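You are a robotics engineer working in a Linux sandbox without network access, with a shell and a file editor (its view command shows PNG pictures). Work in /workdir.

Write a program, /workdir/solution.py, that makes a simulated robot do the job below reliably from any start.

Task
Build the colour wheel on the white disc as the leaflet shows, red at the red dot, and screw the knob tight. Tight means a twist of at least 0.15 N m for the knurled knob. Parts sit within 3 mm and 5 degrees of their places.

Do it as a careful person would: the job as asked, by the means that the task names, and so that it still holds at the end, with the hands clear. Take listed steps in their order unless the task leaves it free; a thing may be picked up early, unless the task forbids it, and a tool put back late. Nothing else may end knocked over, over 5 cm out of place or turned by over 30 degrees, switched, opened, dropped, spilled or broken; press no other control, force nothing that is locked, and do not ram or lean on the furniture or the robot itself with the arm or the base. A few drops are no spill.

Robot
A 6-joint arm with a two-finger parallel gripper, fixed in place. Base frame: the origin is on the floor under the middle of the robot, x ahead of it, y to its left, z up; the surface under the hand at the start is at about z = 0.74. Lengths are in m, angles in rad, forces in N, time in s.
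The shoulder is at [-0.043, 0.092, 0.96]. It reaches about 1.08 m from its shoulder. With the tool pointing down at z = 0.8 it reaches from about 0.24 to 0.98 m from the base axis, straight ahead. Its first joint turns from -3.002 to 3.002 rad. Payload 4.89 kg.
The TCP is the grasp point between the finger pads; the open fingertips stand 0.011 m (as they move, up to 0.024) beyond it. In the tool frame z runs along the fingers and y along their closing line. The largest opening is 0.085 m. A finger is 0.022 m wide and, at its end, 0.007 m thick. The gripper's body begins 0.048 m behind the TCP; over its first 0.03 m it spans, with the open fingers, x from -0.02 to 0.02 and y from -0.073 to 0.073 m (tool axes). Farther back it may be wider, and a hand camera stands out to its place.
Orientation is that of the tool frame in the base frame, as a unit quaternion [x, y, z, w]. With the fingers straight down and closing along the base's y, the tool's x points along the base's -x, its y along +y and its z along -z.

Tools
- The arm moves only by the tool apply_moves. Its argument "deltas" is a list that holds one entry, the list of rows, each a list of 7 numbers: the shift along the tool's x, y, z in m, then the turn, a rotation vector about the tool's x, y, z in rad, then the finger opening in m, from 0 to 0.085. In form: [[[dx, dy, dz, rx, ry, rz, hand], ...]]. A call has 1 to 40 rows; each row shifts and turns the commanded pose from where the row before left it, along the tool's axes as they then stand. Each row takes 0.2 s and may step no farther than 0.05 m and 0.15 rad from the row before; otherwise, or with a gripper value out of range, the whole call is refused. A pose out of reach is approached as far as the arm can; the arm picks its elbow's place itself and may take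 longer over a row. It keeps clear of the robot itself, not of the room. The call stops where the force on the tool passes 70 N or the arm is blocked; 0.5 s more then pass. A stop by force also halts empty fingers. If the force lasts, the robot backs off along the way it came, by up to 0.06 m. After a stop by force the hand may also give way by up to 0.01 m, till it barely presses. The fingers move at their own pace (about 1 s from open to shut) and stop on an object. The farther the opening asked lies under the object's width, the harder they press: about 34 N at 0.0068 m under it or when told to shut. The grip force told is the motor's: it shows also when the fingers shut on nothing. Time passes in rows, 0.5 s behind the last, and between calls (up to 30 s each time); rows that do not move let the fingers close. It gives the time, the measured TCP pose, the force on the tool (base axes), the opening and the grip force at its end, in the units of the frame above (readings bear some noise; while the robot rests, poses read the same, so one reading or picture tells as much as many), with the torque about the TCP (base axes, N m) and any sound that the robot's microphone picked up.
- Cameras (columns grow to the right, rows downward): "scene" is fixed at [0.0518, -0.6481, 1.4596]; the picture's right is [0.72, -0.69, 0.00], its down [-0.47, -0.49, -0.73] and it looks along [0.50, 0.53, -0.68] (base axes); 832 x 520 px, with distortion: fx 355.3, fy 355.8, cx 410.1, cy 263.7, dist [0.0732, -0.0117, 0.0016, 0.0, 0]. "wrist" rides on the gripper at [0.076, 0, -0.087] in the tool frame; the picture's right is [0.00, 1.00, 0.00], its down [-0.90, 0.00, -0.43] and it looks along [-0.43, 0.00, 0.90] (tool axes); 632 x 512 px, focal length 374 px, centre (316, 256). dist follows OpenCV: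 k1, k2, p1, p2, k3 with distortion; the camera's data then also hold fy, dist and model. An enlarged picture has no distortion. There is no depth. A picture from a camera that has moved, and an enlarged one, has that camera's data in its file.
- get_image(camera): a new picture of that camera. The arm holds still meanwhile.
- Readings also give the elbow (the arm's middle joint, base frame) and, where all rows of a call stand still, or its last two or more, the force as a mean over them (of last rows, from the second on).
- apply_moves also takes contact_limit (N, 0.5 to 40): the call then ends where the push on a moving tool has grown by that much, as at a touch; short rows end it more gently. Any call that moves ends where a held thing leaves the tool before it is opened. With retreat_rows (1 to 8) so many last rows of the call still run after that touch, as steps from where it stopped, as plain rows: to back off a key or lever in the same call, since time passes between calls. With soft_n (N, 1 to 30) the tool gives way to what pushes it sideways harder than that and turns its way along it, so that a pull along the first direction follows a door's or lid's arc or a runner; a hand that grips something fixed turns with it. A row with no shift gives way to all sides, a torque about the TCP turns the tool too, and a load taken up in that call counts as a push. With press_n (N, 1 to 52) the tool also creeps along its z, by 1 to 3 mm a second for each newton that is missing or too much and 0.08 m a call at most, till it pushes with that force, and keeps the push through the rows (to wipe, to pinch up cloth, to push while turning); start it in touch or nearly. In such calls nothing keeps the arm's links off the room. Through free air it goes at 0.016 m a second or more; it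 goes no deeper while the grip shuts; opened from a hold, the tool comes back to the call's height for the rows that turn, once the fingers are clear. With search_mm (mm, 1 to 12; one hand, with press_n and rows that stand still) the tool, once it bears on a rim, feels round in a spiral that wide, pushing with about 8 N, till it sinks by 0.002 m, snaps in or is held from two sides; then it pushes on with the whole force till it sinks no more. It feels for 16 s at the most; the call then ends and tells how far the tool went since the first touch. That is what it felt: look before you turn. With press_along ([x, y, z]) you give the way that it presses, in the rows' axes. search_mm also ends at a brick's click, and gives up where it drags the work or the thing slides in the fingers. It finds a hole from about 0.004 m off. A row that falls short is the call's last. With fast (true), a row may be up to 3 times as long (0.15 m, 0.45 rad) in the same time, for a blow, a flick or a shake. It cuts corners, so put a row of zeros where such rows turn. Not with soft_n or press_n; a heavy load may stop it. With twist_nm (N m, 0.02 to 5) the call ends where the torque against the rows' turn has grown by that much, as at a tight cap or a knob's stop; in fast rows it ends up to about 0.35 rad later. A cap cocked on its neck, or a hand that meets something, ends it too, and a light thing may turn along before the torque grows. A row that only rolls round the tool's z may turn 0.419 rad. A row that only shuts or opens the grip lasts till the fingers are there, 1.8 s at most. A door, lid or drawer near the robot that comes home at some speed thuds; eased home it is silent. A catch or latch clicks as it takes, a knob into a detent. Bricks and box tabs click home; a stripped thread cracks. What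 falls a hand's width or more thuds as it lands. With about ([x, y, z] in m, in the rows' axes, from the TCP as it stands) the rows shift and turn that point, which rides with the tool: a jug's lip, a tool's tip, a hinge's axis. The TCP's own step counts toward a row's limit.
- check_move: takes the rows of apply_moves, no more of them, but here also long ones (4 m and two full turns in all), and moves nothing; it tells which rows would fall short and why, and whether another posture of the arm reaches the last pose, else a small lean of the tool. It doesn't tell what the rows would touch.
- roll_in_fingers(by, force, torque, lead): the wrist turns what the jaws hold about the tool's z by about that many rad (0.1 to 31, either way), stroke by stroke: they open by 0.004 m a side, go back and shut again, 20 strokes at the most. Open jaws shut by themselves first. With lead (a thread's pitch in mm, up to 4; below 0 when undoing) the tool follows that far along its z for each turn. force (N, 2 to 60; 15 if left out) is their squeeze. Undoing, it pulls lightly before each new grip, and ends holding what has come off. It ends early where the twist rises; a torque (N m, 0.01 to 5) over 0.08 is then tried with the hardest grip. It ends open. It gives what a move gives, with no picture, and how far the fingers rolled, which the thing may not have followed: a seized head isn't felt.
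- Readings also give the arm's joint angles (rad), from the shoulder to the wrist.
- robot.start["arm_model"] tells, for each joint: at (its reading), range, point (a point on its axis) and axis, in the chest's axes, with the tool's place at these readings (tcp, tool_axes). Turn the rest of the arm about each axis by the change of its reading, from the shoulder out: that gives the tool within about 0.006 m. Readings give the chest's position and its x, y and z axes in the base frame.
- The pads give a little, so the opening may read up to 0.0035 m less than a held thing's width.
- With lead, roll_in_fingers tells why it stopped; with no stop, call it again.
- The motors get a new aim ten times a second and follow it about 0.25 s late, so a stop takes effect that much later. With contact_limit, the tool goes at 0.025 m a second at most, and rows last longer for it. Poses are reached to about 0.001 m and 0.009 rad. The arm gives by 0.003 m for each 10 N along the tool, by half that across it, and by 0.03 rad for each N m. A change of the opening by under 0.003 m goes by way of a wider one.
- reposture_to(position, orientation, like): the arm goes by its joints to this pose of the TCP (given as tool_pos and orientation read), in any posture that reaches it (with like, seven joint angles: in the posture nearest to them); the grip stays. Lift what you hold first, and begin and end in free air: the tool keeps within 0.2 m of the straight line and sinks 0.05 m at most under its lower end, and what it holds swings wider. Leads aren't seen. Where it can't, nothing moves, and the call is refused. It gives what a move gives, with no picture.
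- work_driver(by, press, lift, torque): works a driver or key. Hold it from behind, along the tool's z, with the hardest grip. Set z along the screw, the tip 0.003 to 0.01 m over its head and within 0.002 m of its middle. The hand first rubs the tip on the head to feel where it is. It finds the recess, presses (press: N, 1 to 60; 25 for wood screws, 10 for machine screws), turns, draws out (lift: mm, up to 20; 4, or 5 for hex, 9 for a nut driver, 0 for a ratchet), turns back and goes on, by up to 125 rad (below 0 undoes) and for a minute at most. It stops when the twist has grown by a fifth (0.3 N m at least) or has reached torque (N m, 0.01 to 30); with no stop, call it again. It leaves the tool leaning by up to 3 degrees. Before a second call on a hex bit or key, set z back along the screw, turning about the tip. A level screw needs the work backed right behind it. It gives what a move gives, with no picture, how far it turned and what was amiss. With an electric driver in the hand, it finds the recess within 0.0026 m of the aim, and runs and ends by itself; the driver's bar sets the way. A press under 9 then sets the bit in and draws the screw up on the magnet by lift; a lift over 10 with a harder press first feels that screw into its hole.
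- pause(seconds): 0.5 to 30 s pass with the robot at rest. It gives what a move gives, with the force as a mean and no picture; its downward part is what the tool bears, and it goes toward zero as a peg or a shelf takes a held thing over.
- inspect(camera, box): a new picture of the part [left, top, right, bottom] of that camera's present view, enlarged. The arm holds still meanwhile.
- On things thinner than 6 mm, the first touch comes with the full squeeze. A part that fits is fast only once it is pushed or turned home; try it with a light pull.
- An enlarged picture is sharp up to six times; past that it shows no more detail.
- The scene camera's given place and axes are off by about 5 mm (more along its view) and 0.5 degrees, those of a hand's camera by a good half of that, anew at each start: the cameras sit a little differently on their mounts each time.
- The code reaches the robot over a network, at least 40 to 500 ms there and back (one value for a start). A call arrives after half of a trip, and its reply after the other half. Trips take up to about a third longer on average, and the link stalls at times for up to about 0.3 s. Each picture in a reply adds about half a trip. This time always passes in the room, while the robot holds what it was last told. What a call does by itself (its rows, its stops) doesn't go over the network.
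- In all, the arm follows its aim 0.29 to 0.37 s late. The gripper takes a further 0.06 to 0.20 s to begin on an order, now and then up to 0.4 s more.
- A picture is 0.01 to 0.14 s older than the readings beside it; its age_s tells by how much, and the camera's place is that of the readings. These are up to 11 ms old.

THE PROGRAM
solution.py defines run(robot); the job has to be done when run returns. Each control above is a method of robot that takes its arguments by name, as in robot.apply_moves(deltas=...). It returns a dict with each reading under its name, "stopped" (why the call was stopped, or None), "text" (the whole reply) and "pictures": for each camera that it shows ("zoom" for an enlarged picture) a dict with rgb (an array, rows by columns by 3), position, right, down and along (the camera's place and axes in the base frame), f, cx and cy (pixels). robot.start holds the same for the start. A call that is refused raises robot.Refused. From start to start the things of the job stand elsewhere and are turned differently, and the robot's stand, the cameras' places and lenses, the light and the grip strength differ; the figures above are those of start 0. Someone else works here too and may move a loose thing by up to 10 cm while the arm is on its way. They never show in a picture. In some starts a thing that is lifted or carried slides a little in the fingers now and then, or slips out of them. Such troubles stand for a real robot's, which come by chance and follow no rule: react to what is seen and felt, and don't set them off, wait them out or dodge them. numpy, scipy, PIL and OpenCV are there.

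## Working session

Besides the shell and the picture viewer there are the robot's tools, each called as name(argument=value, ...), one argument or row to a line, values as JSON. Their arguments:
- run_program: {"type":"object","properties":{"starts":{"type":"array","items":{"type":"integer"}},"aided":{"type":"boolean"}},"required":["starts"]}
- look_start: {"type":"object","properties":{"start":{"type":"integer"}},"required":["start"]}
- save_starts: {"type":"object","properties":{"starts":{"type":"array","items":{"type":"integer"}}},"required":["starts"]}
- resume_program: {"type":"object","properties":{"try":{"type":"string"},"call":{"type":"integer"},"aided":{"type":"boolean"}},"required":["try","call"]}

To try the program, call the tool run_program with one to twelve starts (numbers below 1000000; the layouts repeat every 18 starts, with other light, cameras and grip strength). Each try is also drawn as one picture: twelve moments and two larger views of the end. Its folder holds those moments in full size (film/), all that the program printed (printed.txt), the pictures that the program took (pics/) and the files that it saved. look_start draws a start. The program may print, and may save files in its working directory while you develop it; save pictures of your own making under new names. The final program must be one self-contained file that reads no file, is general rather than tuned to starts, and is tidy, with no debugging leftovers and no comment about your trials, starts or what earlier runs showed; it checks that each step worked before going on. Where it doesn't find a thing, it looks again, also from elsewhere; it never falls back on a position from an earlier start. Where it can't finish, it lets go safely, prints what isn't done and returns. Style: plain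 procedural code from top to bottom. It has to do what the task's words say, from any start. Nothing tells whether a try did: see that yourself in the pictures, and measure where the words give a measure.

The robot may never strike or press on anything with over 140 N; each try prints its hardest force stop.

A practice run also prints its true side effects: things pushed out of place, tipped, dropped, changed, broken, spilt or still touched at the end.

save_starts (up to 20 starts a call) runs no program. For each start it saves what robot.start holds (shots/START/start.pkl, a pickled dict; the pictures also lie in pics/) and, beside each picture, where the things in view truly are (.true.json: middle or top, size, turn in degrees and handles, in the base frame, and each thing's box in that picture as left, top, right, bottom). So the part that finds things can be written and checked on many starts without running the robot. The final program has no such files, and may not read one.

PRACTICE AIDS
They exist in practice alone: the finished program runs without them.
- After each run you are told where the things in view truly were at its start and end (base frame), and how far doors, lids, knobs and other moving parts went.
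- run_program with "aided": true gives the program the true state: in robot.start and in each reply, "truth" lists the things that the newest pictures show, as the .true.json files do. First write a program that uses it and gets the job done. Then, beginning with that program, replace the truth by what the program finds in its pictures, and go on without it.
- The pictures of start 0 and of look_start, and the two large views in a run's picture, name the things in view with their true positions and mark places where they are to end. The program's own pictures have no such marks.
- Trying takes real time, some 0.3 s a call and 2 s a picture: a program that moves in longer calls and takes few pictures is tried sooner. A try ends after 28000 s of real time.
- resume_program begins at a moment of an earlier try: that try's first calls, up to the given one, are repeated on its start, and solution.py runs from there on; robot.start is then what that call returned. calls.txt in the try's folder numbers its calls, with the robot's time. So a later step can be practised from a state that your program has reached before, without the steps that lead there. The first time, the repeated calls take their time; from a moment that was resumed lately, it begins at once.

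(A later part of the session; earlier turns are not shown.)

```bash
cd /workdir && cat dev/p2_vision.py
```

```text
# ---------------------------------------------------------------- the arm and the hand

SHOULDER = np.array([0.06, 0.0, 0.96])
ARM_LENGTH, ARM_SIDE, WRIST_LINK, TOOL_LENGTH = 0.817, 0.134, 0.100, 0.242
ROLL_LIMIT, MOST_LEAN = np.radians(171), np.radians(45)
OPEN = 0.085
DOWN = np.diag([-1.0, 1.0, -1.0])


def tip_length(opening):
    """How far the fingertips stand beyond the TCP."""
    return np.interp(opening, [0.02, 0.028, 0.04, 0.052, 0.064, 0.075, 0.085],
                     [0.0242, 0.0237, 0.0224, 0.0203, 0.0178, 0.0145, 0.0106])


def finger_boxes(opening):
    """The fingers and their links as boxes (x0, x1, y0, y1, z0, z1) in the tool frame."""
    y, tip = opening / 2, tip_length(opening)
    right = [(-0.011, 0.011, y, y + 0.007, tip - 0.038, tip),
             (-0.008, 0.008, y, y + 0.014, tip - 0.042, tip - 0.007),
             (-0.008, 0.008, y, y + 0.032, tip - 0.06, tip - 0.041),
             (-0.018, 0.018, y - 0.008, y + 0.03, -0.075, tip - 0.045),
             (-0.008, 0.008, y, 0.062 + y / 4, -0.09, tip - 0.066)]
    return right + [(x0, x1, -y1, -y0, z0, z1) for x0, x1, y0, y1, z0, z1 in right]


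BODY_BOXES = [(-0.02, 0.02, -0.04, 0.04, -0.095, -0.048), (-0.038, 0.038, -0.038, 0.038, -0.24, -0.095),
              (0.06, 0.096, -0.016, 0.016, -0.116, -0.081), (-0.053, -0.03, -0.02, 0.02, -0.12, -0.081),
              (-0.06, 0.06, -0.06, 0.06, -0.31, -0.19)]


def box_corners(box):
    return prism(rectangle(*box[:4]), *box[4:])


def arm_bearing(tool):
    """The angle of the arm's first joint at this pose of the tool."""
    wrist = tool[:3, 3] - TOOL_LENGTH * tool[:3, 2] - SHOULDER
    return np.arctan2(wrist[1], wrist[0]) - np.arcsin(min(1.0, ARM_SIDE / np.hypot(*wrist[:2])))


def spare_reach(tool):
    """How much the arm could still stretch at this pose of the tool."""
    side = heading(arm_bearing(tool) + np.pi / 2)
    link = np.cross(tool[:3, 2], side)
    inner = (tool[:3, 3] - TOOL_LENGTH * tool[:3, 2] - SHOULDER - ARM_SIDE * side
             - WRIST_LINK * link / np.linalg.norm(link))
    return ARM_LENGTH - np.linalg.norm(inner)


def outward(position):
    return heading(np.arctan2(position[1] - SHOULDER[1], position[0] - SHOULDER[0]))


def lean_of(tool):
    """The rotation vector that takes a tool pointing straight down to this tool's direction."""
    return swing(-UP, tool[:3, 2])


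def roll_of(tool):
    """About the last joint's angle: 0 with the camera on the robot's side of the hand."""
    upright = rotation(-lean_of(tool)) @ tool[:3, :3] @ DOWN
    return wrap(arm_bearing(tool) - np.arctan2(upright[1, 0], upright[0, 0]))


def tool_pose(position, roll, lean=(0.0, 0.0, 0.0)):
    tool = make_pose(position, rotation(lean) @ DOWN)
    tool[:3, :3] = rotation(lean) @ rotation((arm_bearing(tool) - roll) * UP) @ DOWN
    return tool


def within_reach(tool, pivot=None):
    """The pose, leant outward about the pivot by just as much as the arm needs to reach it."""
    pivot = tool[:3, 3] if pivot is None else pivot
    turn = rotation(np.radians(0.5) * np.cross(-UP, outward(pivot)))
    while spare_reach(tool) < 0.003 and tilt_of(tool) < np.radians(50):
        tool = make_pose(pivot - turn @ pivot, turn) @ tool
    return tool


# ---------------------------------------------------------------- pictures

def make_view(picture, mount=None, tool=None, opening=None):
    """A picture with its camera. mount corrects the hand camera: a shift and a turn."""
    axes = Rotation.from_matrix(np.array([picture["right"], picture["down"], picture["along"]]).T)
    rgb = np.asarray(picture["rgb"], np.float32) / 255
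    return SimpleNamespace(rgb=rgb, lab=cv2.cvtColor(rgb, cv2.COLOR_RGB2Lab), tool=tool, opening=opening,
                           camera=make_pose(picture["position"], axes.as_matrix()),
                           mount=np.zeros(6) if mount is None else mount,
                           focal=np.array([picture["f"], picture.get("fy", picture["f"])]),
                           centre=np.array([picture["cx"], picture["cy"]]) - 0.5,
                           lens=picture.get("dist", np.zeros(5)), load=[])


def project(view, points):
    camera = view.camera @ make_pose(view.mount[:3], rotation(view.mount[3:]))
    local = (points - camera[:3, 3]) @ camera[:3, :3]
    x, y = np.moveaxis(local[..., :2] / np.maximum(local[..., 2:], 1e-3), -1, 0)
    k1, k2, p1, p2, k3 = view.lens[:5]
    rr = np.minimum(x * x + y * y, 4.0)
    scale = 1 + rr * (k1 + rr * (k2 + rr * k3))
    bent = np.stack([x * scale + 2 * p1 * x * y + p2 * (rr + 2 * x * x),
                     y * scale + 2 * p2 * x * y + p1 * (rr + 2 * y * y)], axis=-1)
    return np.clip(bent * view.focal + view.centre, -1e4, 1e4)


def pixels_for(view, pose, length):
    return length * view.focal[0] / np.linalg.norm(pose[:3, 3] - view.camera[:3, 3])


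def sample(image, pixels):
    """The image's channels at sub-pixel places."""
    where = [pixels[..., 1], pixels[..., 0]]
    return np.stack([map_coordinates(image[..., c], where, order=1, mode="nearest")
                     for c in range(image.shape[2])], axis=-1)


def unhidden(view, of_load=False):
    """A mask of the pixels that the fingers and (unless it is looked for) what they hold leave free."""
    solids = [] if of_load else list(view.load)
    if view.tool is not None:
        depth = tip_length(view.opening) - 0.014 if of_load else np.inf
        solids += [transform(view.tool, box_corners((*box[:5], min(box[5], depth))))
                   for box in finger_boxes(view.opening) + BODY_BOXES[:1]]
    mask = np.zeros(view.rgb.shape[:2], np.uint8)
    mask[1:-1, 1:-1] = 1
    for solid in solids:
        cv2.fillConvexPoly(mask, cv2.convexHull(project(view, solid).round().astype(np.int32)), 0)
    return cv2.erode(mask, np.ones((5, 5), np.uint8))


def from_above(view, centre, z, half, step):
    """The picture laid out on a level square: its grid of points, Lab colours and seen pixels."""
    line = np.arange(-half, half, step)
    x, y = np.meshgrid(centre[0] + line, centre[1] + line)
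    grid = np.stack([x, y, np.full_like(x, z)], axis=-1)
    pixels = project(view, grid).astype(np.float32)
    lab = cv2.remap(view.lab, pixels, None, cv2.INTER_LINEAR, borderMode=cv2.BORDER_REPLICATE)
    return grid, lab, cv2.remap(unhidden(view), pixels, None, cv2.INTER_NEAREST)


def match(view, shape, centre, z, half, step, count, within=np.inf):
    """The best few (score, pose) at which the shape's outline lies on edges, standing at height z."""
    grid, lab, seen = from_above(view, centre, z + shape.level, half, step)
    lab = cv2.GaussianBlur(lab, (0, 0), 0.8)
    slope = cv2.Sobel(lab, -1, 1, 0, scale=1 / 8) + 1j * cv2.Sobel(lab, -1, 0, 1, scale=1 / 8)
    edges = (slope * slope).sum(axis=-1)  # doubled angles, so that an edge's sign does not count
    strength = np.abs(edges)
    edges *= seen / (np.sqrt(strength * cv2.dilate(strength, np.ones((5, 5)))) + 2.0)

    length = sum(np.linalg.norm(loop - np.roll(loop, 1, axis=0), axis=1).sum() for loop in shape.outline)
    points, directions = map(np.vstack, zip(*[points_along(loop, length / 45) for loop in shape.outline]))
    points, directions = points[:, :2] @ [1, 1j] / step, directions[:, :2] @ [1, 1j]
    pad, size = int(np.abs(points).max()) + 2, len(grid)
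    real, imag = (np.pad(part, pad).astype(np.float32) for part in (edges.real, edges.imag))
    best, best_yaw = np.full((size, size), -1.0, np.float32), np.zeros((size, size))
    for yaw in np.arange(0, shape.period or 0.01, np.radians(5)):
        score = np.zeros_like(best)
        for point, normal in zip(points * np.exp(1j * yaw), -(directions * np.exp(1j * yaw)) ** 2):
            row, column = pad + round(point.imag), pad + round(point.real)
            window = np.s_[row:row + size, column:column + size]
            cv2.scaleAdd(real[window], normal.real / len(points), score, score)
            cv2.scaleAdd(imag[window], normal.imag / len(points), score, score)
        best_yaw[score > best] = yaw
        best = np.maximum(best, score)

    best[np.linalg.norm(grid[..., :2] - centre[:2], axis=-1) > within] = -1
    found = []
    for _ in range(count):
        row, column = map(int, np.unravel_index(best.argmax(), best.shape))
        found.append((float(best[row, column]), flat_pose(*grid[row, column, :2], z, best_yaw[row, column])))
        cv2.circle(best, (column, row), int(0.7 * pad), -1, -1)
    return found


def visible_edges(view, shape, pose, mask):
    """Points on the shape's edges that nothing hides, and the edges' directions there."""
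    eye = transform(np.linalg.inv(pose), view.camera[:3, 3])
    edges = [(loop, loop[0, 2] + 0.001) for loop in shape.loops if loop[0, 2] < eye[2]]
    heights = np.zeros(mask.shape, np.float32)
    for solid in sorted(shape.solids, key=lambda solid: solid[:, 2].max()):
        pixels = project(view, transform(pose, solid)).astype(np.float32)
        order = cv2.convexHull(pixels, returnPoints=False)[:, 0]
        edges.append((solid[order], solid[:, 2].max() - 0.001))
        cv2.fillConvexPoly(heights, pixels[order].round().astype(np.int32), float(solid[:, 2].max()))
    heights = np.where(mask, cv2.erode(heights, np.ones((5, 5), np.uint8)), np.inf)
    points, directions = [np.zeros((0, 3))], [np.zeros((0, 3))]
    for loop, height in edges:
        on_loop, direction = points_along(loop, 0.0025)
        pixels = np.clip(project(view, transform(pose, on_loop)).round(), 0, np.flip(mask.shape) - 1).astype(int)
        seen = heights[pixels[:, 1], pixels[:, 0]] < height
        points.append(on_loop[seen])
        directions.append(direction[seen])
    return np.vstack(points), np.vstack(directions)


def find_edges(view, shape, pose, mask, reach):
    """For points on the shape's visible edges, the strongest edge in the picture within reach.

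    Gives the points (in the shape's frame), their normals and edges (in pixels), and whether an
    edge was there at all.
    """
    points, directions = visible_edges(view, shape, pose, mask)
    pixels = project(view, transform(pose, points))
    along = project(view, transform(pose, points + 1e-4 * directions)) - pixels
    along /= np.linalg.norm(along, axis=1, keepdims=True) + 1e-9
    normals = along[:, ::-1] * [1, -1]

    span = max(2.0, pixels_for(view, pose, reach))
    offsets = np.arange(-span - 1.5, span + 1.6, 0.5)
    line = pixels[:, None] + offsets[:, None] * normals[:, None]
    profile = sum(sample(view.lab, line + side * along[:, None]) for side in (-1, 0, 1)) / 3
    change = np.linalg.norm(profile[:, 4:] - profile[:, :-4], axis=-1)
    offsets, inner = offsets[3:-3], change[:, 1:-1]
    peaks = inner * ((inner >= change[:, :-2]) & (inner >= change[:, 2:]))
    at = (np.sqrt(peaks) * np.exp(-0.5 * (offsets / span) ** 2)).argmax(axis=1)
    rows = np.arange(len(at))
    before, peak, after = (change[rows, at + k] for k in range(3))
    offset = offsets[at] + 0.25 * np.clip((after - before) / np.maximum(2 * peak - before - after, 1e-6), -1, 1)
    return points, normals, pixels + offset[:, None] * normals, peaks[rows, at] > 3.0


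FLAT, ANY = (0, 1, 5), (0, 1, 2, 3, 4, 5)


def fit(views, shape, pose, free=FLAT, reach=0.004, of_load=False, calibrate=False):
    """Draw the shape onto the pictures' edges. Gives its pose and the share of edge points that agree.

    free names the shifts (0 to 2) and turns (3 to 5) that may change, in the shape's axes. With
    calibrate, the mount that the views share is fitted too.
    """
    masks = [unhidden(view, of_load) for view in views]
    free, mount = list(free), views[0].mount
    spread = np.array([0.003] * 3 + [0.05] * 3)[free]
    if calibrate:
        spread = np.r_[spread, [0.003] * 3, [0.005] * 3]

    def pose_at(values):
        change = np.zeros(6)
        change[free] = (values * spread)[:len(free)]
        if calibrate:
            mount[:] = (values * spread)[len(free):]
        return pose @ make_pose(change[:3], rotation(change[3:]))

    def misses(values, edges):
        now = pose_at(values)
        return np.concatenate([((project(view, transform(now, points)) - targets) * normals).sum(axis=1)
                               for view, (points, normals, targets, _) in zip(views, edges)])

    values = np.zeros(len(spread))
    for stage in (1.0, 0.7, 0.45, 0.3, 0.15):
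        edges = [find_edges(view, shape, pose_at(values), mask, reach * stage)
                 for view, mask in zip(views, masks)]
        present = np.concatenate([found[3] for found in edges])
        if present.sum() < 15:
            return pose, 0.0
        scale = 0.4 + 1.5 * stage ** 2
        values = least_squares(lambda v: np.r_[misses(v, edges)[present], 0.3 * v], values,
                               loss="cauchy", f_scale=scale, max_nfev=15).x
    allowed = max(0.8, pixels_for(views[-1], pose, 0.0005))
    return pose_at(values), float((present & (np.abs(misses(values, edges)) < allowed)).mean())


def hsv(colours):
    return cv2.cvtColor(np.median(colours, axis=0).astype(np.float32)[None, None], cv2.COLOR_RGB2HSV)[0, 0]


def name_of(view, shape, pose):
    """Which part has this shape and the colour seen at this pose, if any."""
    rings = [BLOCK_OUTLINE * size for size in (0.4, 0.7, 0.88)] if shape is BLOCK else [circle(0.008, 16)]
    top = np.vstack([points_along(raised(ring, shape.height), 0.004)[0] for ring in rings])
    pixels = project(view, transform(pose, top))
    colours = sample(view.rgb, pixels)[sample(unhidden(view)[..., None], pixels)[:, 0] > 0]
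    if len(colours) < 0.4 * len(top):
        return None
    if shape is not BLOCK:
        return ("knob" if shape is KNOB else "pointer") if hsv(colours)[1] < 0.45 else None
    darker = colours[np.argsort(colours.sum(axis=1))[:len(colours) // 3]]  # these are not washed out
    hue, saturation, _ = hsv(darker)
    if min(saturation, hsv(colours)[1]) < 0.25:
        return None
    return min(HUES, key=lambda name: abs(wrap(hue - HUES[name], 360)))


def shows_underside(view, name, pose):
    """Whether the face of a part that is turned up at this pose bears the socket or the collar."""
    if name not in UNDERSIDES or on_edge(pose):
        return False
    height = SHAPES[name].height
    return fit([view], make_shape(height, height, [], [raised(UNDERSIDES[name], height)]), pose, (0, 1), 0.001)[1] > 0.6
```

```bash
cd /workdir && sed -n 1,380p dev/p3_job.py
```

```text
# ---------------------------------------------------------------- moving and looking

def note(job, reply):
    """Take over the readings of a reply. Gives the reason for a stop, if there was one."""
    job.tool = job.aim = make_pose(reply["tool_pos"], Rotation.from_quat(reply["orientation"]).as_matrix())
    job.width, job.reply = reply["width"], reply
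    return reply["stopped"]


def turn_between(start, end):
    return Rotation.from_matrix(start[:3, :3].T @ end[:3, :3]).as_rotvec()


def waypoints(start, end, step):
    """Poses on the straight way between two poses of the tool, with the wrist inside its range."""
    rolls, leans = np.array([roll_of(start), roll_of(end)]), np.array([lean_of(start), lean_of(end)])
    way = end[:3, 3] - start[:3, 3]
    spin = abs(wrap(arm_bearing(end) - arm_bearing(start)) - (rolls[1] - rolls[0]))
    count = int(max(np.linalg.norm(way) / step, (spin + np.linalg.norm(leans[1] - leans[0])) / 0.12)) + 1
    between = [tool_pose(start[:3, 3] + share * way, [1 - share, share] @ rolls, [1 - share, share] @ leans)
               for share in np.arange(1, count) / count]
    return [within_reach(pose) for pose in between] + [end]


def move(job, *targets, step=0.04, still=0, **options):
    """Go through the poses in rows of at most this length. Gives the reason for a stop.

    job.aim follows the commanded pose. After long rows the arm rests a few mm off it, so the
    measured pose corrects it only after short ones.
    """
    rows, aim = [], job.aim
    for target in targets:
        for pose in waypoints(aim, target, step):
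            turn, way = turn_between(aim, pose), pose[:3, 3] - aim[:3, 3]
            count = int(max(np.linalg.norm(turn) / 0.148, np.linalg.norm(way) / 0.049)) + 1
            for k in range(count):
                axes = aim[:3, :3] @ rotation(turn * k / count)
                rows.append([*(way @ axes / count).tolist(), *(turn / count).tolist(), job.opening])
            aim = pose
    rows += [[0.0] * 6 + [job.opening]] * still
    for first in range(0, len(rows), 40):
        stopped = note(job, job.robot.apply_moves(deltas=[rows[first:first + 40]], **options))
        if stopped:
            return stopped
    miss = job.tool[:3, 3] - aim[:3, 3]
    share = 1.0 if np.linalg.norm(miss) > 0.012 else 0.5 if step < 0.001 else 0.0
    job.aim = make_pose(aim[:3, 3] + share * miss, aim[:3, :3] @ rotation(share * turn_between(aim, job.tool)))
    return None


def set_fingers(job, opening):
    job.opening = float(np.clip(opening, 0.0, OPEN))
    move(job, still=2)


def align(job, target):
    """Creep onto a pose from just above it, again while the tool rests off it."""
    for attempt in range(4):
        if move(job, shifted(target, 0.002 * UP), target, step=0.0008):
            return
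        if attempt and np.linalg.norm(job.tool[:3, 3] - target[:3, 3]) < 0.001:
            return


def rise(job, z):
    """Lift the tool straight up to at least this height."""
    if job.aim[2, 3] < z - 0.002:
        move(job, within_reach(shifted(job.aim, (z - job.aim[2, 3]) * UP)), step=0.015)


def travel(job, target):
    """Take the hand to a pose: up clear of everything on the table, across and down."""
    z = job.table + 0.105
    if gap(job.tool, target) > 0.03 or abs(roll_of(job.tool) - roll_of(target)) > 0.3:
        rise(job, z)
        if target[2, 3] < z:
            move(job, within_reach(shifted(target, (z - target[2, 3]) * UP)))
    move(job, target, step=0.04 if target[2, 3] >= z else 0.015, still=1)


def bodies(name, pose):
    """Convex solids that make up a part at this pose."""
    return [transform(pose, solid) for solid in SHAPES[name].solids]


def look(job):
    picture = job.robot.get_image(camera="wrist")["pictures"]["wrist"]
    view = make_view(picture, job.mount, job.tool, job.width)
    if job.holding:
        view.load = bodies(job.holding, job.tool @ job.grip)
    return view


def look_at(job, point, height, roll=0.0):
    """A picture from this height over the table, with the point in its free upper middle."""
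    position = np.array([point[0], point[1], job.table + height - 0.087])
    position += tool_pose(position, roll)[:3, 0] * (0.33 * (height - 0.02) - 0.076)
    radius = np.hypot(*(position - SHOULDER)[:2])
    position += outward(position) * (np.clip(radius, 0.33, 0.87) - radius)
    if not job.holding:
        job.opening = OPEN
    travel(job, within_reach(tool_pose(position, roll)))
    return look(job)


# ---------------------------------------------------------------- finding the disc

def fit_disc(job, views, pose, free=FLAT, reach=0.004, calibrate=False):
    """Fit the disc with its dot, its boss, the pegs that are still bare and the parts that it bears."""
    loops, solids = list(DISC.loops), [BOSS] * ("pointer" not in job.fitted)
    solids += [transform(seat_in_disc(name), PEG) for name in HUES if name not in job.fitted]
    for name, place in job.fitted.items():
        loops += [transform(place, loop) for loop in SHAPES[name].loops]
        solids += bodies(name, place)
    shape = make_shape(DISC_HEIGHT, DISC_HEIGHT, [], loops, solids)
    return fit(views, shape, pose, free, reach, calibrate=calibrate)


def disc_in(job, view, centre):
    """The disc's pose if the view shows it near this place, else None."""
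    score, pose = match(view, DISC, centre, job.table, 0.28, 0.002, 1)[0]
    ring = raised(circle(DOT_OUT + 0.003, 360), DISC_HEIGHT)
    pixels = project(view, transform(pose, ring))
    colours = sample(view.rgb, pixels)
    redness = (colours[:, 0] - colours[:, 1] - np.abs(colours[:, 1] - colours[:, 2])
               ) * sample(unhidden(view)[..., None], pixels)[:, 0]
    redness = sum(np.roll(redness, shift) for shift in range(-3, 4)) / 7
    if score < 0.3 or redness.max() < 0.15:
        return None
    pose = pose @ flat_pose(0, 0, 0, np.radians(redness.argmax()))
    return pose if fit_disc(job, [view], pose, ANY, 0.007)[1] > 0.5 else None


def disc_guesses(job):
    """Places at which to look for the disc: its last one, what the fixed camera shows, then all round."""
    if job.disc is not None:
        yield job.disc[:3, 3]
    scene = make_view(job.robot.get_image(camera="scene")["pictures"]["scene"])
    for score, pose in match(scene, DISC, (0.3, 0.0), job.table, 1.0, 0.004, 3):
        if score > 0.4 and 0.35 < np.hypot(*(pose[:3, 3] - SHOULDER)[:2]) < 1.0:
            yield pose[:3, 3]
    for bearing in np.radians([30, 5, -20, -45, 55, 80]):
        yield SHOULDER + 0.7 * heading(bearing)


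def find_disc(job):
    for place in disc_guesses(job):
        for roll in (0.0, 1.2):
            view = look_at(job, place, 0.34, roll)
            pose = disc_in(job, view, place)
            if pose is not None:
                job.disc = pose
                return view
    raise RuntimeError("the disc was not found")


def view_disc(job, roll=0.0):
    """A close picture of the whole disc, whose pose is brought up to date from it."""
    for _ in range(3):
        view = look_at(job, job.disc[:3, 3], 0.25, roll)
        pose, agreement = fit_disc(job, [view], job.disc)
        if agreement > 0.55:
            job.disc = pose
            return view
        find_disc(job)
    raise RuntimeError("the disc could not be measured")


def touch_down(job, point, z, roll):
    """The height at which the shut fingers meet what is expected at this point and height."""
    job.opening = 0.0
    goal = tool_pose((point[0], point[1], z + tip_length(0.0)), roll)
    travel(job, shifted(goal, (job.table + STUD_TOP + 0.02 - z) * UP))
    touched = move(job, shifted(goal, -0.015 * UP), step=0.002, contact_limit=2.0)
    height = job.tool[2, 3] - tip_length(0.0) + 0.0003
    rise(job, z + 0.06)
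    return height if touched else None


def calibrate(job):
    """Feel how high the disc is; then find how the hand camera sits on its mount, from all round."""
    for _ in range(3):
        views = [find_disc(job)]
        ahead = outward(job.disc[:3, 3])
        top = touch_down(job, job.disc[:3, 3] - 0.095 * ahead, job.table + DISC_HEIGHT, np.pi / 2)
        if top is None:
            continue
        job.table = job.disc[2, 3] = top - DISC_HEIGHT
        for side, height, roll in ((0.06, 0.21, 1.7), (0.08, 0.23, 0.0), (-0.08, 0.23, 0.0), (-0.06, 0.21, -1.7)):
            views.append(look_at(job, job.disc[:3, 3] + side * np.cross(UP, ahead), height, roll))
        pose, agreement = fit_disc(job, views, job.disc, reach=0.012, calibrate=True)
        if agreement > 0.85:
            job.disc = pose
            return
        job.mount[:] = 0
    raise RuntimeError("the hand camera could not be calibrated on the disc")


# ---------------------------------------------------------------- finding the loose parts

def parts_in(job, views, centre, half):
    """The parts not yet fitted that the views show lying flat on the table, as {name: pose}."""
    wanted, found = [name for name in PARTS if name not in job.fitted], []
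    for shape, step, count, least in ((BLOCK, 0.0017, 12, 0.5), (POINTER, 0.0015, 3, 0.35), (KNOB, 0.001, 8, 0.45)):
        for view in views * any(SHAPES[name] is shape for name in wanted):
            for score, pose in match(view, shape, centre, job.table, half, step, count):
                if score > least and gap(pose, job.disc) > DISC_RADIUS and in_work_area(job, pose):
                    pose, agreement = fit([view], shape, pose, FLAT if shape.period else (0, 1), 0.003)
                    name = name_of(view, shape, pose)
                    if agreement > 0.6 and name in wanted:
                        found.append((score + agreement, name, pose))
    return {name: pose for _, name, pose in sorted(found, key=lambda candidate: candidate[0])}


def find_leaflet(job, views):
    """Where the leaflet stands, found from its white foot: a frame at the foot's middle, and its width."""
    grids, labs, seen = map(np.array, zip(*[from_above(view, job.disc[:3, 3], job.table, 0.45, 0.003)
                                            for view in views]))
    grid, radius = grids[0], np.linalg.norm(grids[0] - job.disc[:3, 3], axis=-1)
    white, table = (np.median(labs[(seen > 0) & where], axis=0)
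                    for where in (radius < 0.1, (radius > 0.14) & (radius < 0.35)))
    whiter = np.linalg.norm((labs - white) * [0.5, 1, 1], axis=-1) < np.linalg.norm((labs - table) * [0.5, 1, 1], axis=-1)
    votes = (np.where(whiter, 1, -1) * seen).sum(axis=0) * (radius > DISC_RADIUS + 0.02)
    _, labels, stats, _ = cv2.connectedComponentsWithStats((votes > 0).astype(np.uint8))
    large = (votes > 0) & (stats[labels, cv2.CC_STAT_AREA] > 400)
    if not large.any():
        raise RuntimeError("the leaflet was not found")
    paper = grid[labels == labels[large][radius[large].argmin()]] - job.disc[:3, 3]
    back = max(np.radians(np.arange(360)), key=lambda angle: np.percentile(paper @ heading(angle), 0.5))
    depth, side = paper @ heading(back), paper @ heading(back + np.pi / 2)
    side = side[depth < depth.min() + 0.03]
    foot = job.disc[:3, 3] + depth.min() * heading(back) + (side.min() + side.max()) / 2 * heading(back + np.pi / 2)
    return SimpleNamespace(frame=flat_pose(*foot, back), width=np.ptp(side))


def in_work_area(job, pose):
    """Whether a pose is near the disc, and not just a drawing on the leaflet."""
    depth, side, _ = transform(np.linalg.inv(job.leaflet.frame), pose[:3, 3])
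    return gap(pose, job.disc) < 0.5 and (depth < 0 or abs(side) > job.leaflet.width / 2 + depth)


def stations(job):
    """Places round the disc from which to look over the table."""
    ahead = outward(job.disc[:3, 3])
    return [job.disc[:3, 3] + forward * ahead + side * np.cross(UP, ahead)
            for forward, side in ((-0.06, 0), (-0.06, 0.25), (-0.25, 0.15), (-0.25, -0.15), (0, -0.25), (0.1, -0.3))]


def survey(job):
    """Note where the leaflet stands and where the parts lie."""
    views = [look_at(job, place, 0.42) for place in stations(job)]
    job.leaflet = find_leaflet(job, views)
    job.loose = parts_in(job, views, job.disc[:3, 3], 0.5)
    job.area = cv2.convexHull(np.float32([pose[:2, 3] for pose in [job.disc, *job.loose.values()]]))


def sloping_matches(view, shape, point):
    """The best (score, pose) of the shape near this point on each of a number of sloping planes."""
    found = []
    for tilt, count in ((0, 1), (17, 6), (34, 10), (51, 12)):
        for angle in np.arange(count) * 2 * np.pi / count:
            plane = make_pose(point, rotation(np.radians(tilt) * heading(angle)))
            back = np.linalg.inv(plane)
            turned = SimpleNamespace(**{**vars(view), "camera": back @ view.camera, "tool": back @ view.tool})
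            score, pose = match(turned, shape, (0, 0), -shape.level, 0.065, 0.0015, 1, within=0.02)[0]
            found.append((score, plane @ pose))
    return found


def edgewise_matches(job, view, name, centre):
    """Poses of a part standing on edge, where the view shows such an outline among the known things."""
    if name not in EDGEWISE:
        return []
    length, width, level = EDGEWISE[name]
    outline = make_shape(level, level, [rectangle(-length, length, -width, width)], [], period=np.pi)
    known = [solid for other, pose in job.loose.items() for solid in bodies(other, pose)]
    known.append(transform(job.disc, prism(circle(DISC_RADIUS), 0, DISC_HEIGHT)))
    found = match(SimpleNamespace(**{**vars(view), "load": known}), outline, centre, job.table, 0.16, 0.001, 8)
    poses = [pose @ stance for score, pose in found if score > 0.25 for stance in stances(SHAPES[name])]
    return poses + [turned_over(name, pose) for pose in poses]


def fallen_part(job, views, name, centre, facing):
    """The pose of a part that lies tilted, on other things or on edge near this place, or None.

    A part on edge looks much the same both ways round, and is taken to face about as it last did.
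    """
    shape, rough, guesses = SHAPES[name], [], []

    def plausible(pose):
        return (in_work_area(job, pose) and (facing @ pose[:3, 2] > -0.5 or not on_edge(pose))
                and sum(name_of(view, shape, pose) == name for view in views) >= 2)

    for view in views:
        guesses += filter(plausible, edgewise_matches(job, view, name, centre))
        for height in (0.005, 0.02, 0.035):
            found = match(view, shape, centre, job.table + height, 0.16, 0.0015, 12)
            rough += [(score, pose, view) for score, pose in found if plausible(pose)]
    for _, pose, view in sorted(rough, key=lambda found: -found[0])[:5]:
        sloping = sloping_matches(view, shape, transform(pose, shape.level * UP))
        guesses += [pose for _, pose in sorted(sloping, key=lambda found: -found[0])[:4]]
    best, best_agreement = None, 0.6
    for pose in guesses:
        for reach in (0.008, 0.004):
            pose, agreement = fit(views, shape, pose, ANY, reach)
        lowest = np.vstack(bodies(name, pose))[:, 2].min() - job.table
        if agreement > best_agreement and -0.003 < lowest < 0.06 and plausible(pose):
            best, best_agreement = pose, agreement
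    return best


def locate(job, name):
    """Look for a loose part anew: round its last place, then over the whole table."""
    last = job.loose.pop(name, None)
    places = [(last[:3, 3], 0.28)] if last is not None else []
    for place, height in places + [(place, 0.38) for place in stations(job)]:
        views = []
        for roll in (0.0, 1.6, -1.6):
            views.append(look_at(job, place, height, roll))
            job.loose.update(parts_in(job, views[-1:], place, height))
            if name in job.loose:
                return
        pose = fallen_part(job, views, name, place, UP if last is None else last[:3, 2])
        if pose is not None:
            job.loose[name] = pose
            return
    raise RuntimeError(f"the {name} part was not found")


# ---------------------------------------------------------------- choosing a grip

def obstacles(job, skip):
    """Points on the tops of everything on the table but the named part."""
    tops = [raised(circle(radius, 90), DISC_HEIGHT) for radius in np.arange(0.026, 0.117, 0.01)]
    tops += [raised(circle(BOSS_RADIUS, 12), BOSS_TOP), raised(circle(0.003, 4), STUD_TOP)]
    tops += [transform(seat_in_disc(name), PEG) for name in HUES]
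    points = [transform(job.disc, np.vstack(tops))]
    poses = {**job.loose, **{name: job.disc @ seat_in_disc(name) for name in job.fitted}}
    for name, pose in poses.items():
        if name != skip:
            for solid in bodies(name, pose):
                top = solid[len(solid) // 2:]
                points += [points_along(top, 0.004)[0], points_along((top + top.mean(axis=0)) / 2, 0.006)[0], top]
    depth, side = np.meshgrid(np.arange(0, 0.135, 0.006), np.linspace(-0.5, 0.5, 40) * job.leaflet.width)
    points.append(transform(job.leaflet.frame, np.c_[depth.ravel(), side.ravel(), 2 * depth.ravel()]))
    return np.vstack(points)


def clearance(tool, opening, points):
    """The least distance between the hand and the points, negative where it would hit them."""
    local = transform(np.linalg.inv(tool), points)[:, None]
    local = local[np.linalg.norm(local[:, 0], axis=1) < 0.34]
    boxes = np.array(finger_boxes(opening) + BODY_BOXES)
    outside = np.maximum(boxes[:, ::2] - local, local - boxes[:, 1::2])
    distance = np.linalg.norm(np.maximum(outside, 0), axis=-1) + np.minimum(outside.max(axis=-1), 0)
    return distance.min(initial=0.1)


def footing(job, name):
    """The frame in which the holds for a loose part are given: its own, unless it has tumbled."""
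    pose = job.loose[name]
    if on_edge(pose):
        middle = transform(pose, SHAPES[name].height / 2 * UP)
        return flat_pose(*middle[:2], job.table, np.arctan2(pose[0, 2], -pose[1, 2]))
    return pose if pose[2, 2] > 0 else turned_over(name, pose)


def holds(name, pose):
    """Ways to take hold of a part: (cost, middle, yaw, width, opening, fingertips' height, exact).

    An exact hold leaves the part square in the hand; the others serve only to move it.
    """
    if on_edge(pose) and name == "knob":
        return [(0, (0, 0), yaw, 0.0275, 0.045, 0.008, False) for yaw in (-np.pi / 2, np.pi / 2)]
    if on_edge(pose):
        return [(0, (0, 0), yaw, BLOCK_HEIGHT, opening, 0.025, False) for yaw in (0, np.pi) for opening in (0.03, 0.04)]
    if name == "knob":
        return [(0, (0, 0), yaw, 0.0275, 0.040, 0.003, True) for yaw in np.arange(12) * np.pi / 6]
```

```bash
cd /workdir && sed -n 381,740p dev/p3_job.py
```

```text
    if name == "pointer":
        return [(k % 2 * 0.3, (0, 0), k * np.pi / 3, 0.022, 0.034, 0.0058, True) for k in range(6)]
    ways = []
    for flip in (0, np.pi):
        ways += [(abs(x) * 50, (x, 0), flip, BLOCK_WIDTH, 0.063, 0.004, True) for x in (0, -0.003, 0.003)]
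        for skew, low in product(np.radians([0, -8, 8, -16, 16]), (0.002, 0.007)):
            cost = 1 + 4 * abs(skew) + 100 * low
            ways += [(cost + 50 * abs(x), (x, 0), flip + skew, BLOCK_WIDTH, 0.063 + 0.05 * abs(skew), low, False)
                     for x in (0, -0.009, 0.009)]
            ways += [(cost + 0.5, (0.0054 * side, 0.013), flip - side * np.radians(67.5) + skew,
                      0.069, OPEN, low, False) for side in (-1, 1)]
    return ways


def grip_pose(pose, way, lean):
    """The tool's pose for a hold, leant about the fingers' closing line."""
    _, middle, yaw, width, _, low, _ = way
    tips = flat_pose(*middle, low + 0.011 * abs(np.sin(lean)), yaw) @ flat_pose(0.01 * np.sin(lean), 0, 0)
    axes = DOWN @ rotation((0, -lean, 0))
    return pose @ tips @ make_pose(-tip_length(width) * axes[:, 2], axes)


def seat_goal(job, name, grip, shift=(0.0, 0.0, 0.0)):
    """The tool's pose that puts a part, held so, in its place (or this far from it)."""
    seat, period = shifted(job.disc @ seat_in_disc(name), shift), SHAPES[name].period or np.pi / 18
    turns = np.arange(0, 2 * np.pi - 0.01, period)
    goals = [seat @ flat_pose(0, 0, 0, turn) @ np.linalg.inv(grip) for turn in turns]
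    return within_reach(min(goals, key=lambda goal: abs(roll_of(goal))), seat[:3, 3] + 0.004 * UP)


def plan_grip(job, name):
    """The best hold for a loose part: its way and lean, and whether it can go straight to its place.

    A part that lies upside down is best held at a slant, from which it can be stood on edge.
    """
    pose, base, points, plans = job.loose[name], footing(job, name), obstacles(job, name), []
    flat = pose[2, 3] < job.table + 0.002 and tilt_of(pose) < 0.04
    upside_down = pose[2, 2] < 0 and not on_edge(pose)
    for way in holds(name, pose):
        tools = {lean: grip_pose(base, way, lean) for lean in MOST_LEAN * np.arange(-15, 16) / 15}
        leans = [lean for lean, tool in tools.items() if spare_reach(tool) > 0.003 and tilt_of(tool) < 1.2 * MOST_LEAN]
        if not leans or (name, way[1:3]) in job.failed:
            continue
        least = min(leans, key=lambda lean: tilt_of(tools[lean]) + 0.5 * abs(lean))
        for lean in {least, leans[0]} if upside_down else {least}:
            tool = tools[lean]
            if abs(roll_of(tool)) > ROLL_LIMIT - 0.3 * tilt_of(tool):
                continue
            seat_roll = abs(roll_of(seat_goal(job, name, np.linalg.inv(tool) @ pose))) if flat else np.inf
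            direct = way[6] and lean == 0 and seat_roll < ROLL_LIMIT
            hand = np.vstack([transform(tool, box_corners(box)) for box in finger_boxes(way[3]) + BODY_BOXES])
            room = min(clearance(tool, way[4], points), 10 * (hand[:, 2].min() - job.table))
            cost = (way[0] + 3 * tilt_of(tool) + 0.1 * abs(roll_of(tool)) + (0.1 * seat_roll if direct else 2)
                    + 20 * max(0, 0.012 - room) + 1500 * max(0, 0.002 - room) + 8 * upside_down * lean)
            plans.append((cost, way, lean, direct))
    if not plans:
        raise RuntimeError(f"the {name} part lies out of the hand's reach")
    return min(plans, key=lambda plan: plan[0])[1:]


# ---------------------------------------------------------------- picking up and setting down

def still_held(job):
    """Whether the part is still between the fingers; if not, it counts as loose about where it fell."""
    if job.holding and (job.width < job.held_width - 0.006 or "left the tool" in (job.reply["stopped"] or "")):
        print(f"the {job.holding} part slipped out of the fingers")
        job.loose[job.holding], job.holding = job.tool @ job.grip, None
    return job.holding is not None


def let_go(job):
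    set_fingers(job, job.width + 0.009)
    job.holding = None


def measure(view, name, expected, of_load=False):
    """A part's pose near the expected one, tilted or sunk only where that plainly fits better."""
    shape = SHAPES[name]
    spin = () if shape is KNOB else (5,)
    flat = fit([view], shape, expected, (0, 1, *spin), 0.005, of_load)
    free = max((fit([view], shape, shifted(expected, -drop * UP), (0, 1, 2, 3, 4, *spin), 0.006, of_load)
                for drop in (0.0, 0.003, 0.006)), key=lambda found: found[1])
    return free if free[1] > flat[1] + (0.15 if shape is KNOB else 0.08) else flat


def pick_up(job, name):
    """Grip a loose part where a last look shows it. Gives whether the hold is fit for assembly.

    Afterwards job.holding tells whether anything was gripped at all.
    """
    way, lean, direct = plan_grip(job, name)
    planned, base = job.loose[name], footing(job, name)
    job.opening = OPEN
    travel(job, within_reach(shifted(grip_pose(base, way, lean), 0.04 * base[:3, 2])))
    view = look(job)
    pose, agreement = measure(view, name, planned)
    if agreement < 0.6 or name_of(view, SHAPES[name], pose) != name:
        locate(job, name)
        return False
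    job.loose[name] = pose
    if abs(pose[2, 3] - planned[2, 3]) > 0.004 or np.linalg.norm(turn_between(planned, pose)) > 0.1:
        return False
    if shows_underside(view, name, pose):
        print(f"the {name} part lies upside down")
        job.loose[name] = turned_over(name, pose)
        way, lean, direct = plan_grip(job, name)
        travel(job, within_reach(shifted(grip_pose(pose, way, lean), 0.04 * pose[:3, 2])))

    base = footing(job, name)
    goal = grip_pose(base, way, lean)
    above = within_reach(shifted(goal, 0.017 * base[:3, 2]))
    job.opening = way[4]
    move(job, above, step=0.008, still=2)
    align(job, above)
    blocked = move(job, goal, step=0.002, contact_limit=5.0)
    if not blocked:
        set_fingers(job, way[3] - 0.012)
    if blocked or not -0.004 < job.width - way[3] < (0.0025 if direct else 0.014):
        print(f"the fingers did not get hold of the {name} part")
        set_fingers(job, way[4])
        job.failed.append((name, way[1:3]))
        locate(job, name)
        return False
    job.holding, job.held_width = name, job.width
    job.grip = np.linalg.inv(job.tool) @ job.loose.pop(name)
    if direct:
        job.grip[1, 3] = 0.0  # the fingers have centred it
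    job.failed.clear()
    return direct


def free_spot(job):
    """A pose of the tool that sets the held part down clear of the rest and in easy reach.

    The part is turned as nearly the right way up as the hand's lean allows.
    """
    part, points, back = job.tool @ job.grip, obstacles(job, job.holding), -job.tool[:3, 2]
    turn = swing(back, part[:3, 2] if angle_between(back, part[:3, 2]) < 3.4 * MOST_LEAN else -part[:3, 2])
    lean = min(np.linalg.norm(turn), MOST_LEAN + 0.05)
    level = rotation(swing(rotation(turn * lean / max(np.linalg.norm(turn), 1e-6)) @ back, UP)) @ part[:3, :3]
    height = job.table - np.vstack(bodies(job.holding, make_pose(0, level)))[:, 2].min()
    yaws = [np.copysign(0.7, roll_of(job.tool))] if lean < 0.1 else np.radians([0, -60, 60, -120, 120, 180])
    spots = []
    for x in np.arange(job.area[..., 0].min(), job.area[..., 0].max(), 0.02):
        for y in np.arange(job.area[..., 1].min(), job.area[..., 1].max(), 0.02):
            spot = np.array([x, y, job.table])
            inside = cv2.pointPolygonTest(job.area, (float(x), float(y)), True) > -0.02
            if inside and 0.42 < np.hypot(*(spot - SHOULDER)[:2]) < 0.88:
                room = np.linalg.norm(points[:, :2] - spot[:2], axis=1).min()
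                wanted = 0.1 if lean > MOST_LEAN else 0.07
                spots.append((np.linalg.norm(spot - part[:3, 3]) + 15 * max(0, wanted - room), x, y))
    goals = []
    for (cost, x, y), yaw in product(sorted(spots)[:40], yaws):
        bearing = np.cross(outward(part[:3, 3]), outward((x, y)))[2]
        goal = make_pose((x, y, height), rotation((bearing + yaw) * UP) @ level) @ np.linalg.inv(job.grip)
        cost += 0.05 * abs(yaw) + 60 * max(0, 0.008 - clearance(goal, job.width + 0.01, points))
        beyond = abs(roll_of(goal)) > ROLL_LIMIT - 0.3 * tilt_of(goal) or spare_reach(goal) < 0.02
        goals.append((cost + 5 * beyond, goal))
    return min(goals, key=lambda goal: goal[0])[1]


def carry(job, goal, **options):
    """Take the held part to a pose of the tool or just over it, as low as the things on the way allow."""
    points, path, heights = obstacles(job, job.holding), [job.aim] + waypoints(job.aim, goal, 0.02), []
    for tool in path:
        middle, load = (tool @ job.grip)[:2, 3], np.vstack(bodies(job.holding, tool @ job.grip))
        radius = np.linalg.norm(load[:, :2] - middle, axis=1).max() + 0.012
        near = np.linalg.norm(points[:, :2] - middle, axis=1) < radius
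        lift = points[near, 2].max(initial=job.table + DISC_HEIGHT) + 0.01 - load[:, 2].min()
        while clearance(shifted(tool, lift * UP), job.width, points) < 0.006:
            lift += 0.004
        heights.append(tool[2, 3] + lift)
    heights[-1] = max(heights[-1], goal[2, 3])
    path = [within_reach(shifted(tool, (z - tool[2, 3]) * UP))
            for tool, z in zip(path, maximum_filter1d(heights, 3))]
    move(job, path[0], step=0.012)
    if still_held(job):
        move(job, *path[1:], step=0.03, **options)


def lay_down(job):
    """Lay the held part on a free spot of the table."""
    name, goal = job.holding, free_spot(job)
    carry(job, goal)
    if still_held(job):
        move(job, shifted(goal, -0.012 * UP), step=0.004, contact_limit=4.0)
        job.loose[name] = job.tool @ job.grip
        let_go(job)
        move(job, within_reach(shifted(job.aim, -0.06 * job.aim[:3, 2])), step=0.01)


# ---------------------------------------------------------------- putting parts in their places

def bring_to_seat(job, name, height):
    """Carry the held part to this height over its place, by feel while the bare disc may have been moved."""
    goal = seat_goal(job, name, job.grip, height * UP)
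    carry(job, goal, **({} if job.fitted else {"contact_limit": 5.0}))
    if still_held(job):
        move(job, goal, step=0.004, still=1, contact_limit=5.0)


def hover(job, name, height):
    """Bring the part over its place and measure both there. Gives whether all is set to put it in."""
    for _ in range(3):
        bring_to_seat(job, name, height)
        if not still_held(job):
            return False
        view = look(job)
        pose, agreement = measure(view, name, job.tool @ job.grip, of_load=True)
        if agreement < 0.65:
            return False
        job.grip, view.load = np.linalg.inv(job.tool) @ pose, bodies(name, pose)
        pose, agreement = fit_disc(job, [view], job.disc)
        if agreement > 0.48:
            job.disc = pose
            goal = seat_goal(job, name, job.grip)
            return (tilt_of(job.grip) < np.radians(4) and abs(roll_of(goal)) < ROLL_LIMIT + 0.1
                    and clearance(goal, job.width, obstacles(job, name)) > 0.0005)
        find_disc(job)
    return False


def height_over_seat(job, name):
    return (job.tool @ job.grip)[2, 3] - (job.disc @ seat_in_disc(name))[2, 3]


def press(job, **options):
    note(job, job.robot.apply_moves(deltas=[[[0.0] * 6 + [job.opening]] * 12], **options))


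def turn_true(job):
    """Turn the seated pointer back to its place, as its hub can turn in the fingers on the way down."""
    view, expected = look(job), job.tool @ job.grip
    pose, agreement = max((fit([view], POINTER, expected @ flat_pose(0, 0, 0, turn), of_load=True)
                           for turn in (0.0, -0.2, 0.2)), key=lambda found: found[1])
    turn = wrap(yaw_of(job.disc) - yaw_of(pose), POINTER.period)
    if agreement > 0.65 and abs(turn) > np.radians(1.5):
        move(job, job.aim @ job.grip @ flat_pose(0, 0, 0, turn) @ np.linalg.inv(job.grip), still=2)


def put_in(job, name):
    """Lower the held part onto its peg or the stud and let go. Gives whether it went down."""
    if name in HUES:
        rim, rest, height = PEG_HEIGHT, 0.0012, 0.028
    else:
        rim = STUD_TOP - seat_in_disc(name)[2, 3]
        rest, height = (0.0015 if name == "pointer" else rim - 0.004), rim + 0.012
    for attempt in range(3):
        if not hover(job, name, height):
            return False
        blocked = None
        if name in HUES:  # come in from a little outside, where the neighbours leave more room
            out = (job.disc @ seat_in_disc(name))[:3, 1] * 0.004
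            move(job, seat_goal(job, name, job.grip, out + 0.019 * UP), step=0.005)
            blocked = move(job, seat_goal(job, name, job.grip, out + 0.013 * UP), step=0.003, contact_limit=4.0)
        if not blocked:
            align(job, seat_goal(job, name, job.grip, (rim + 0.003) * UP))
            move(job, seat_goal(job, name, job.grip, -0.002 * UP), step=0.002, contact_limit=7.0)
        if still_held(job) and rest < height_over_seat(job, name) < rim + 0.002:
            press(job, press_n=10.0)
        if attempt and still_held(job) and rim - 0.003 < height_over_seat(job, name) < rim + 0.002:
            press(job, press_n=7.0, search_mm=3.5)
        if not still_held(job):
            return False
        if height_over_seat(job, name) < rest:
            if name == "pointer":
                turn_true(job)
            let_go(job)
            return True
    return False


def seen_in_place(job, name, view):
    """Whether the view shows a part in its place on the disc; notes just where it sits."""
    shape, seat = SHAPES[name], job.disc @ seat_in_disc(name)
    top = make_shape(shape.height, shape.level, [], shape.loops, shape.solids * (name == "pointer"))
    pose, agreement = fit([view], top, seat, FLAT if shape.period else (0, 1), 0.004)
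    if (agreement < 0.55 or name_of(view, shape, pose) != name
            or gap(pose, seat) > 0.0025 or abs(wrap(yaw_of(pose) - yaw_of(seat))) > np.radians(3.5)):
        return False
    job.fitted[name] = np.linalg.inv(job.disc) @ pose
    return True


def fit_part(job, name):
    """Get one part from the table into its place, whatever goes amiss on the way."""
    for _ in range(12):
        if name not in job.loose:
            locate(job, name)
        direct = pick_up(job, name)
        if not job.holding:
            continue
        if direct and put_in(job, name):
            if name == "knob":
                return
            job.fitted[name] = seat_in_disc(name)
            if any(seen_in_place(job, name, view_disc(job, roll)) for roll in (0.0, 1.4)):
                return
            print(f"the {name} part does not sit in its place")
            del job.fitted[name]
            job.loose[name] = job.disc @ seat_in_disc(name)
        if still_held(job):
            lay_down(job)
        locate(job, name)
    raise RuntimeError(f"the {name} part could not be put in its place")


def tighten(job):
    """Run the knob down the thread and twist it tight, then feel that it lies on the pointer."""
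    for _ in range(4):
        stopped = note(job, job.robot.roll_in_fingers(by=25.0, torque=KNOB_TWIST, lead=KNOB_LEAD))
        job.opening = job.width
        if stopped and "torque asked for" in stopped:
            break
    else:
        raise RuntimeError("the knob's twist did not rise")
    rise(job, job.table + 0.12)
    expected = (job.disc @ seat_in_disc("knob"))[2, 3] + KNOB_HEIGHT
    top = touch_down(job, job.disc[:3, 3], expected, 0.0)
    if top is None or abs(top - expected) > 0.002:
        raise RuntimeError("the knob is not right down on the pointer")
    job.fitted["knob"] = seat_in_disc("knob")


def check_wheel(job):
    """Look the finished wheel over; a part that no view shows in its place does not count as fitted."""
    unseen = PARTS[:-1]
    for roll in (0.0, 1.4, -1.4):
        view = view_disc(job, roll)
        unseen = [name for name in unseen if not seen_in_place(job, name, view)]
        if not unseen:
            return
    for name in unseen:
        del job.fitted[name]
    raise RuntimeError("parts have left their places")


def withdraw(job):
    """Lay down what the hand still holds and take it clear of the work."""
    if still_held(job):
        lay_down(job)
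    set_fingers(job, job.width + 0.009)
    rise(job, job.table + 0.2)


def run(robot):
    job = SimpleNamespace(robot=robot, table=TABLE, mount=np.zeros(6), opening=OPEN, holding=None, grip=None,
                          held_width=0.0, disc=None, leaflet=None, area=None, loose={}, fitted={}, failed=[])
    note(job, robot.start)
    try:
        calibrate(job)
        survey(job)
        for name in PARTS:
            fit_part(job, name)
        tighten(job)
        check_wheel(job)
        print("the wheel is built and the knob is tight")
    except (RuntimeError, robot.Refused) as trouble:
        print(f"stopped: {trouble}; not done: {', '.join(name for name in PARTS if name not in job.fitted)}")
    withdraw(job)
```

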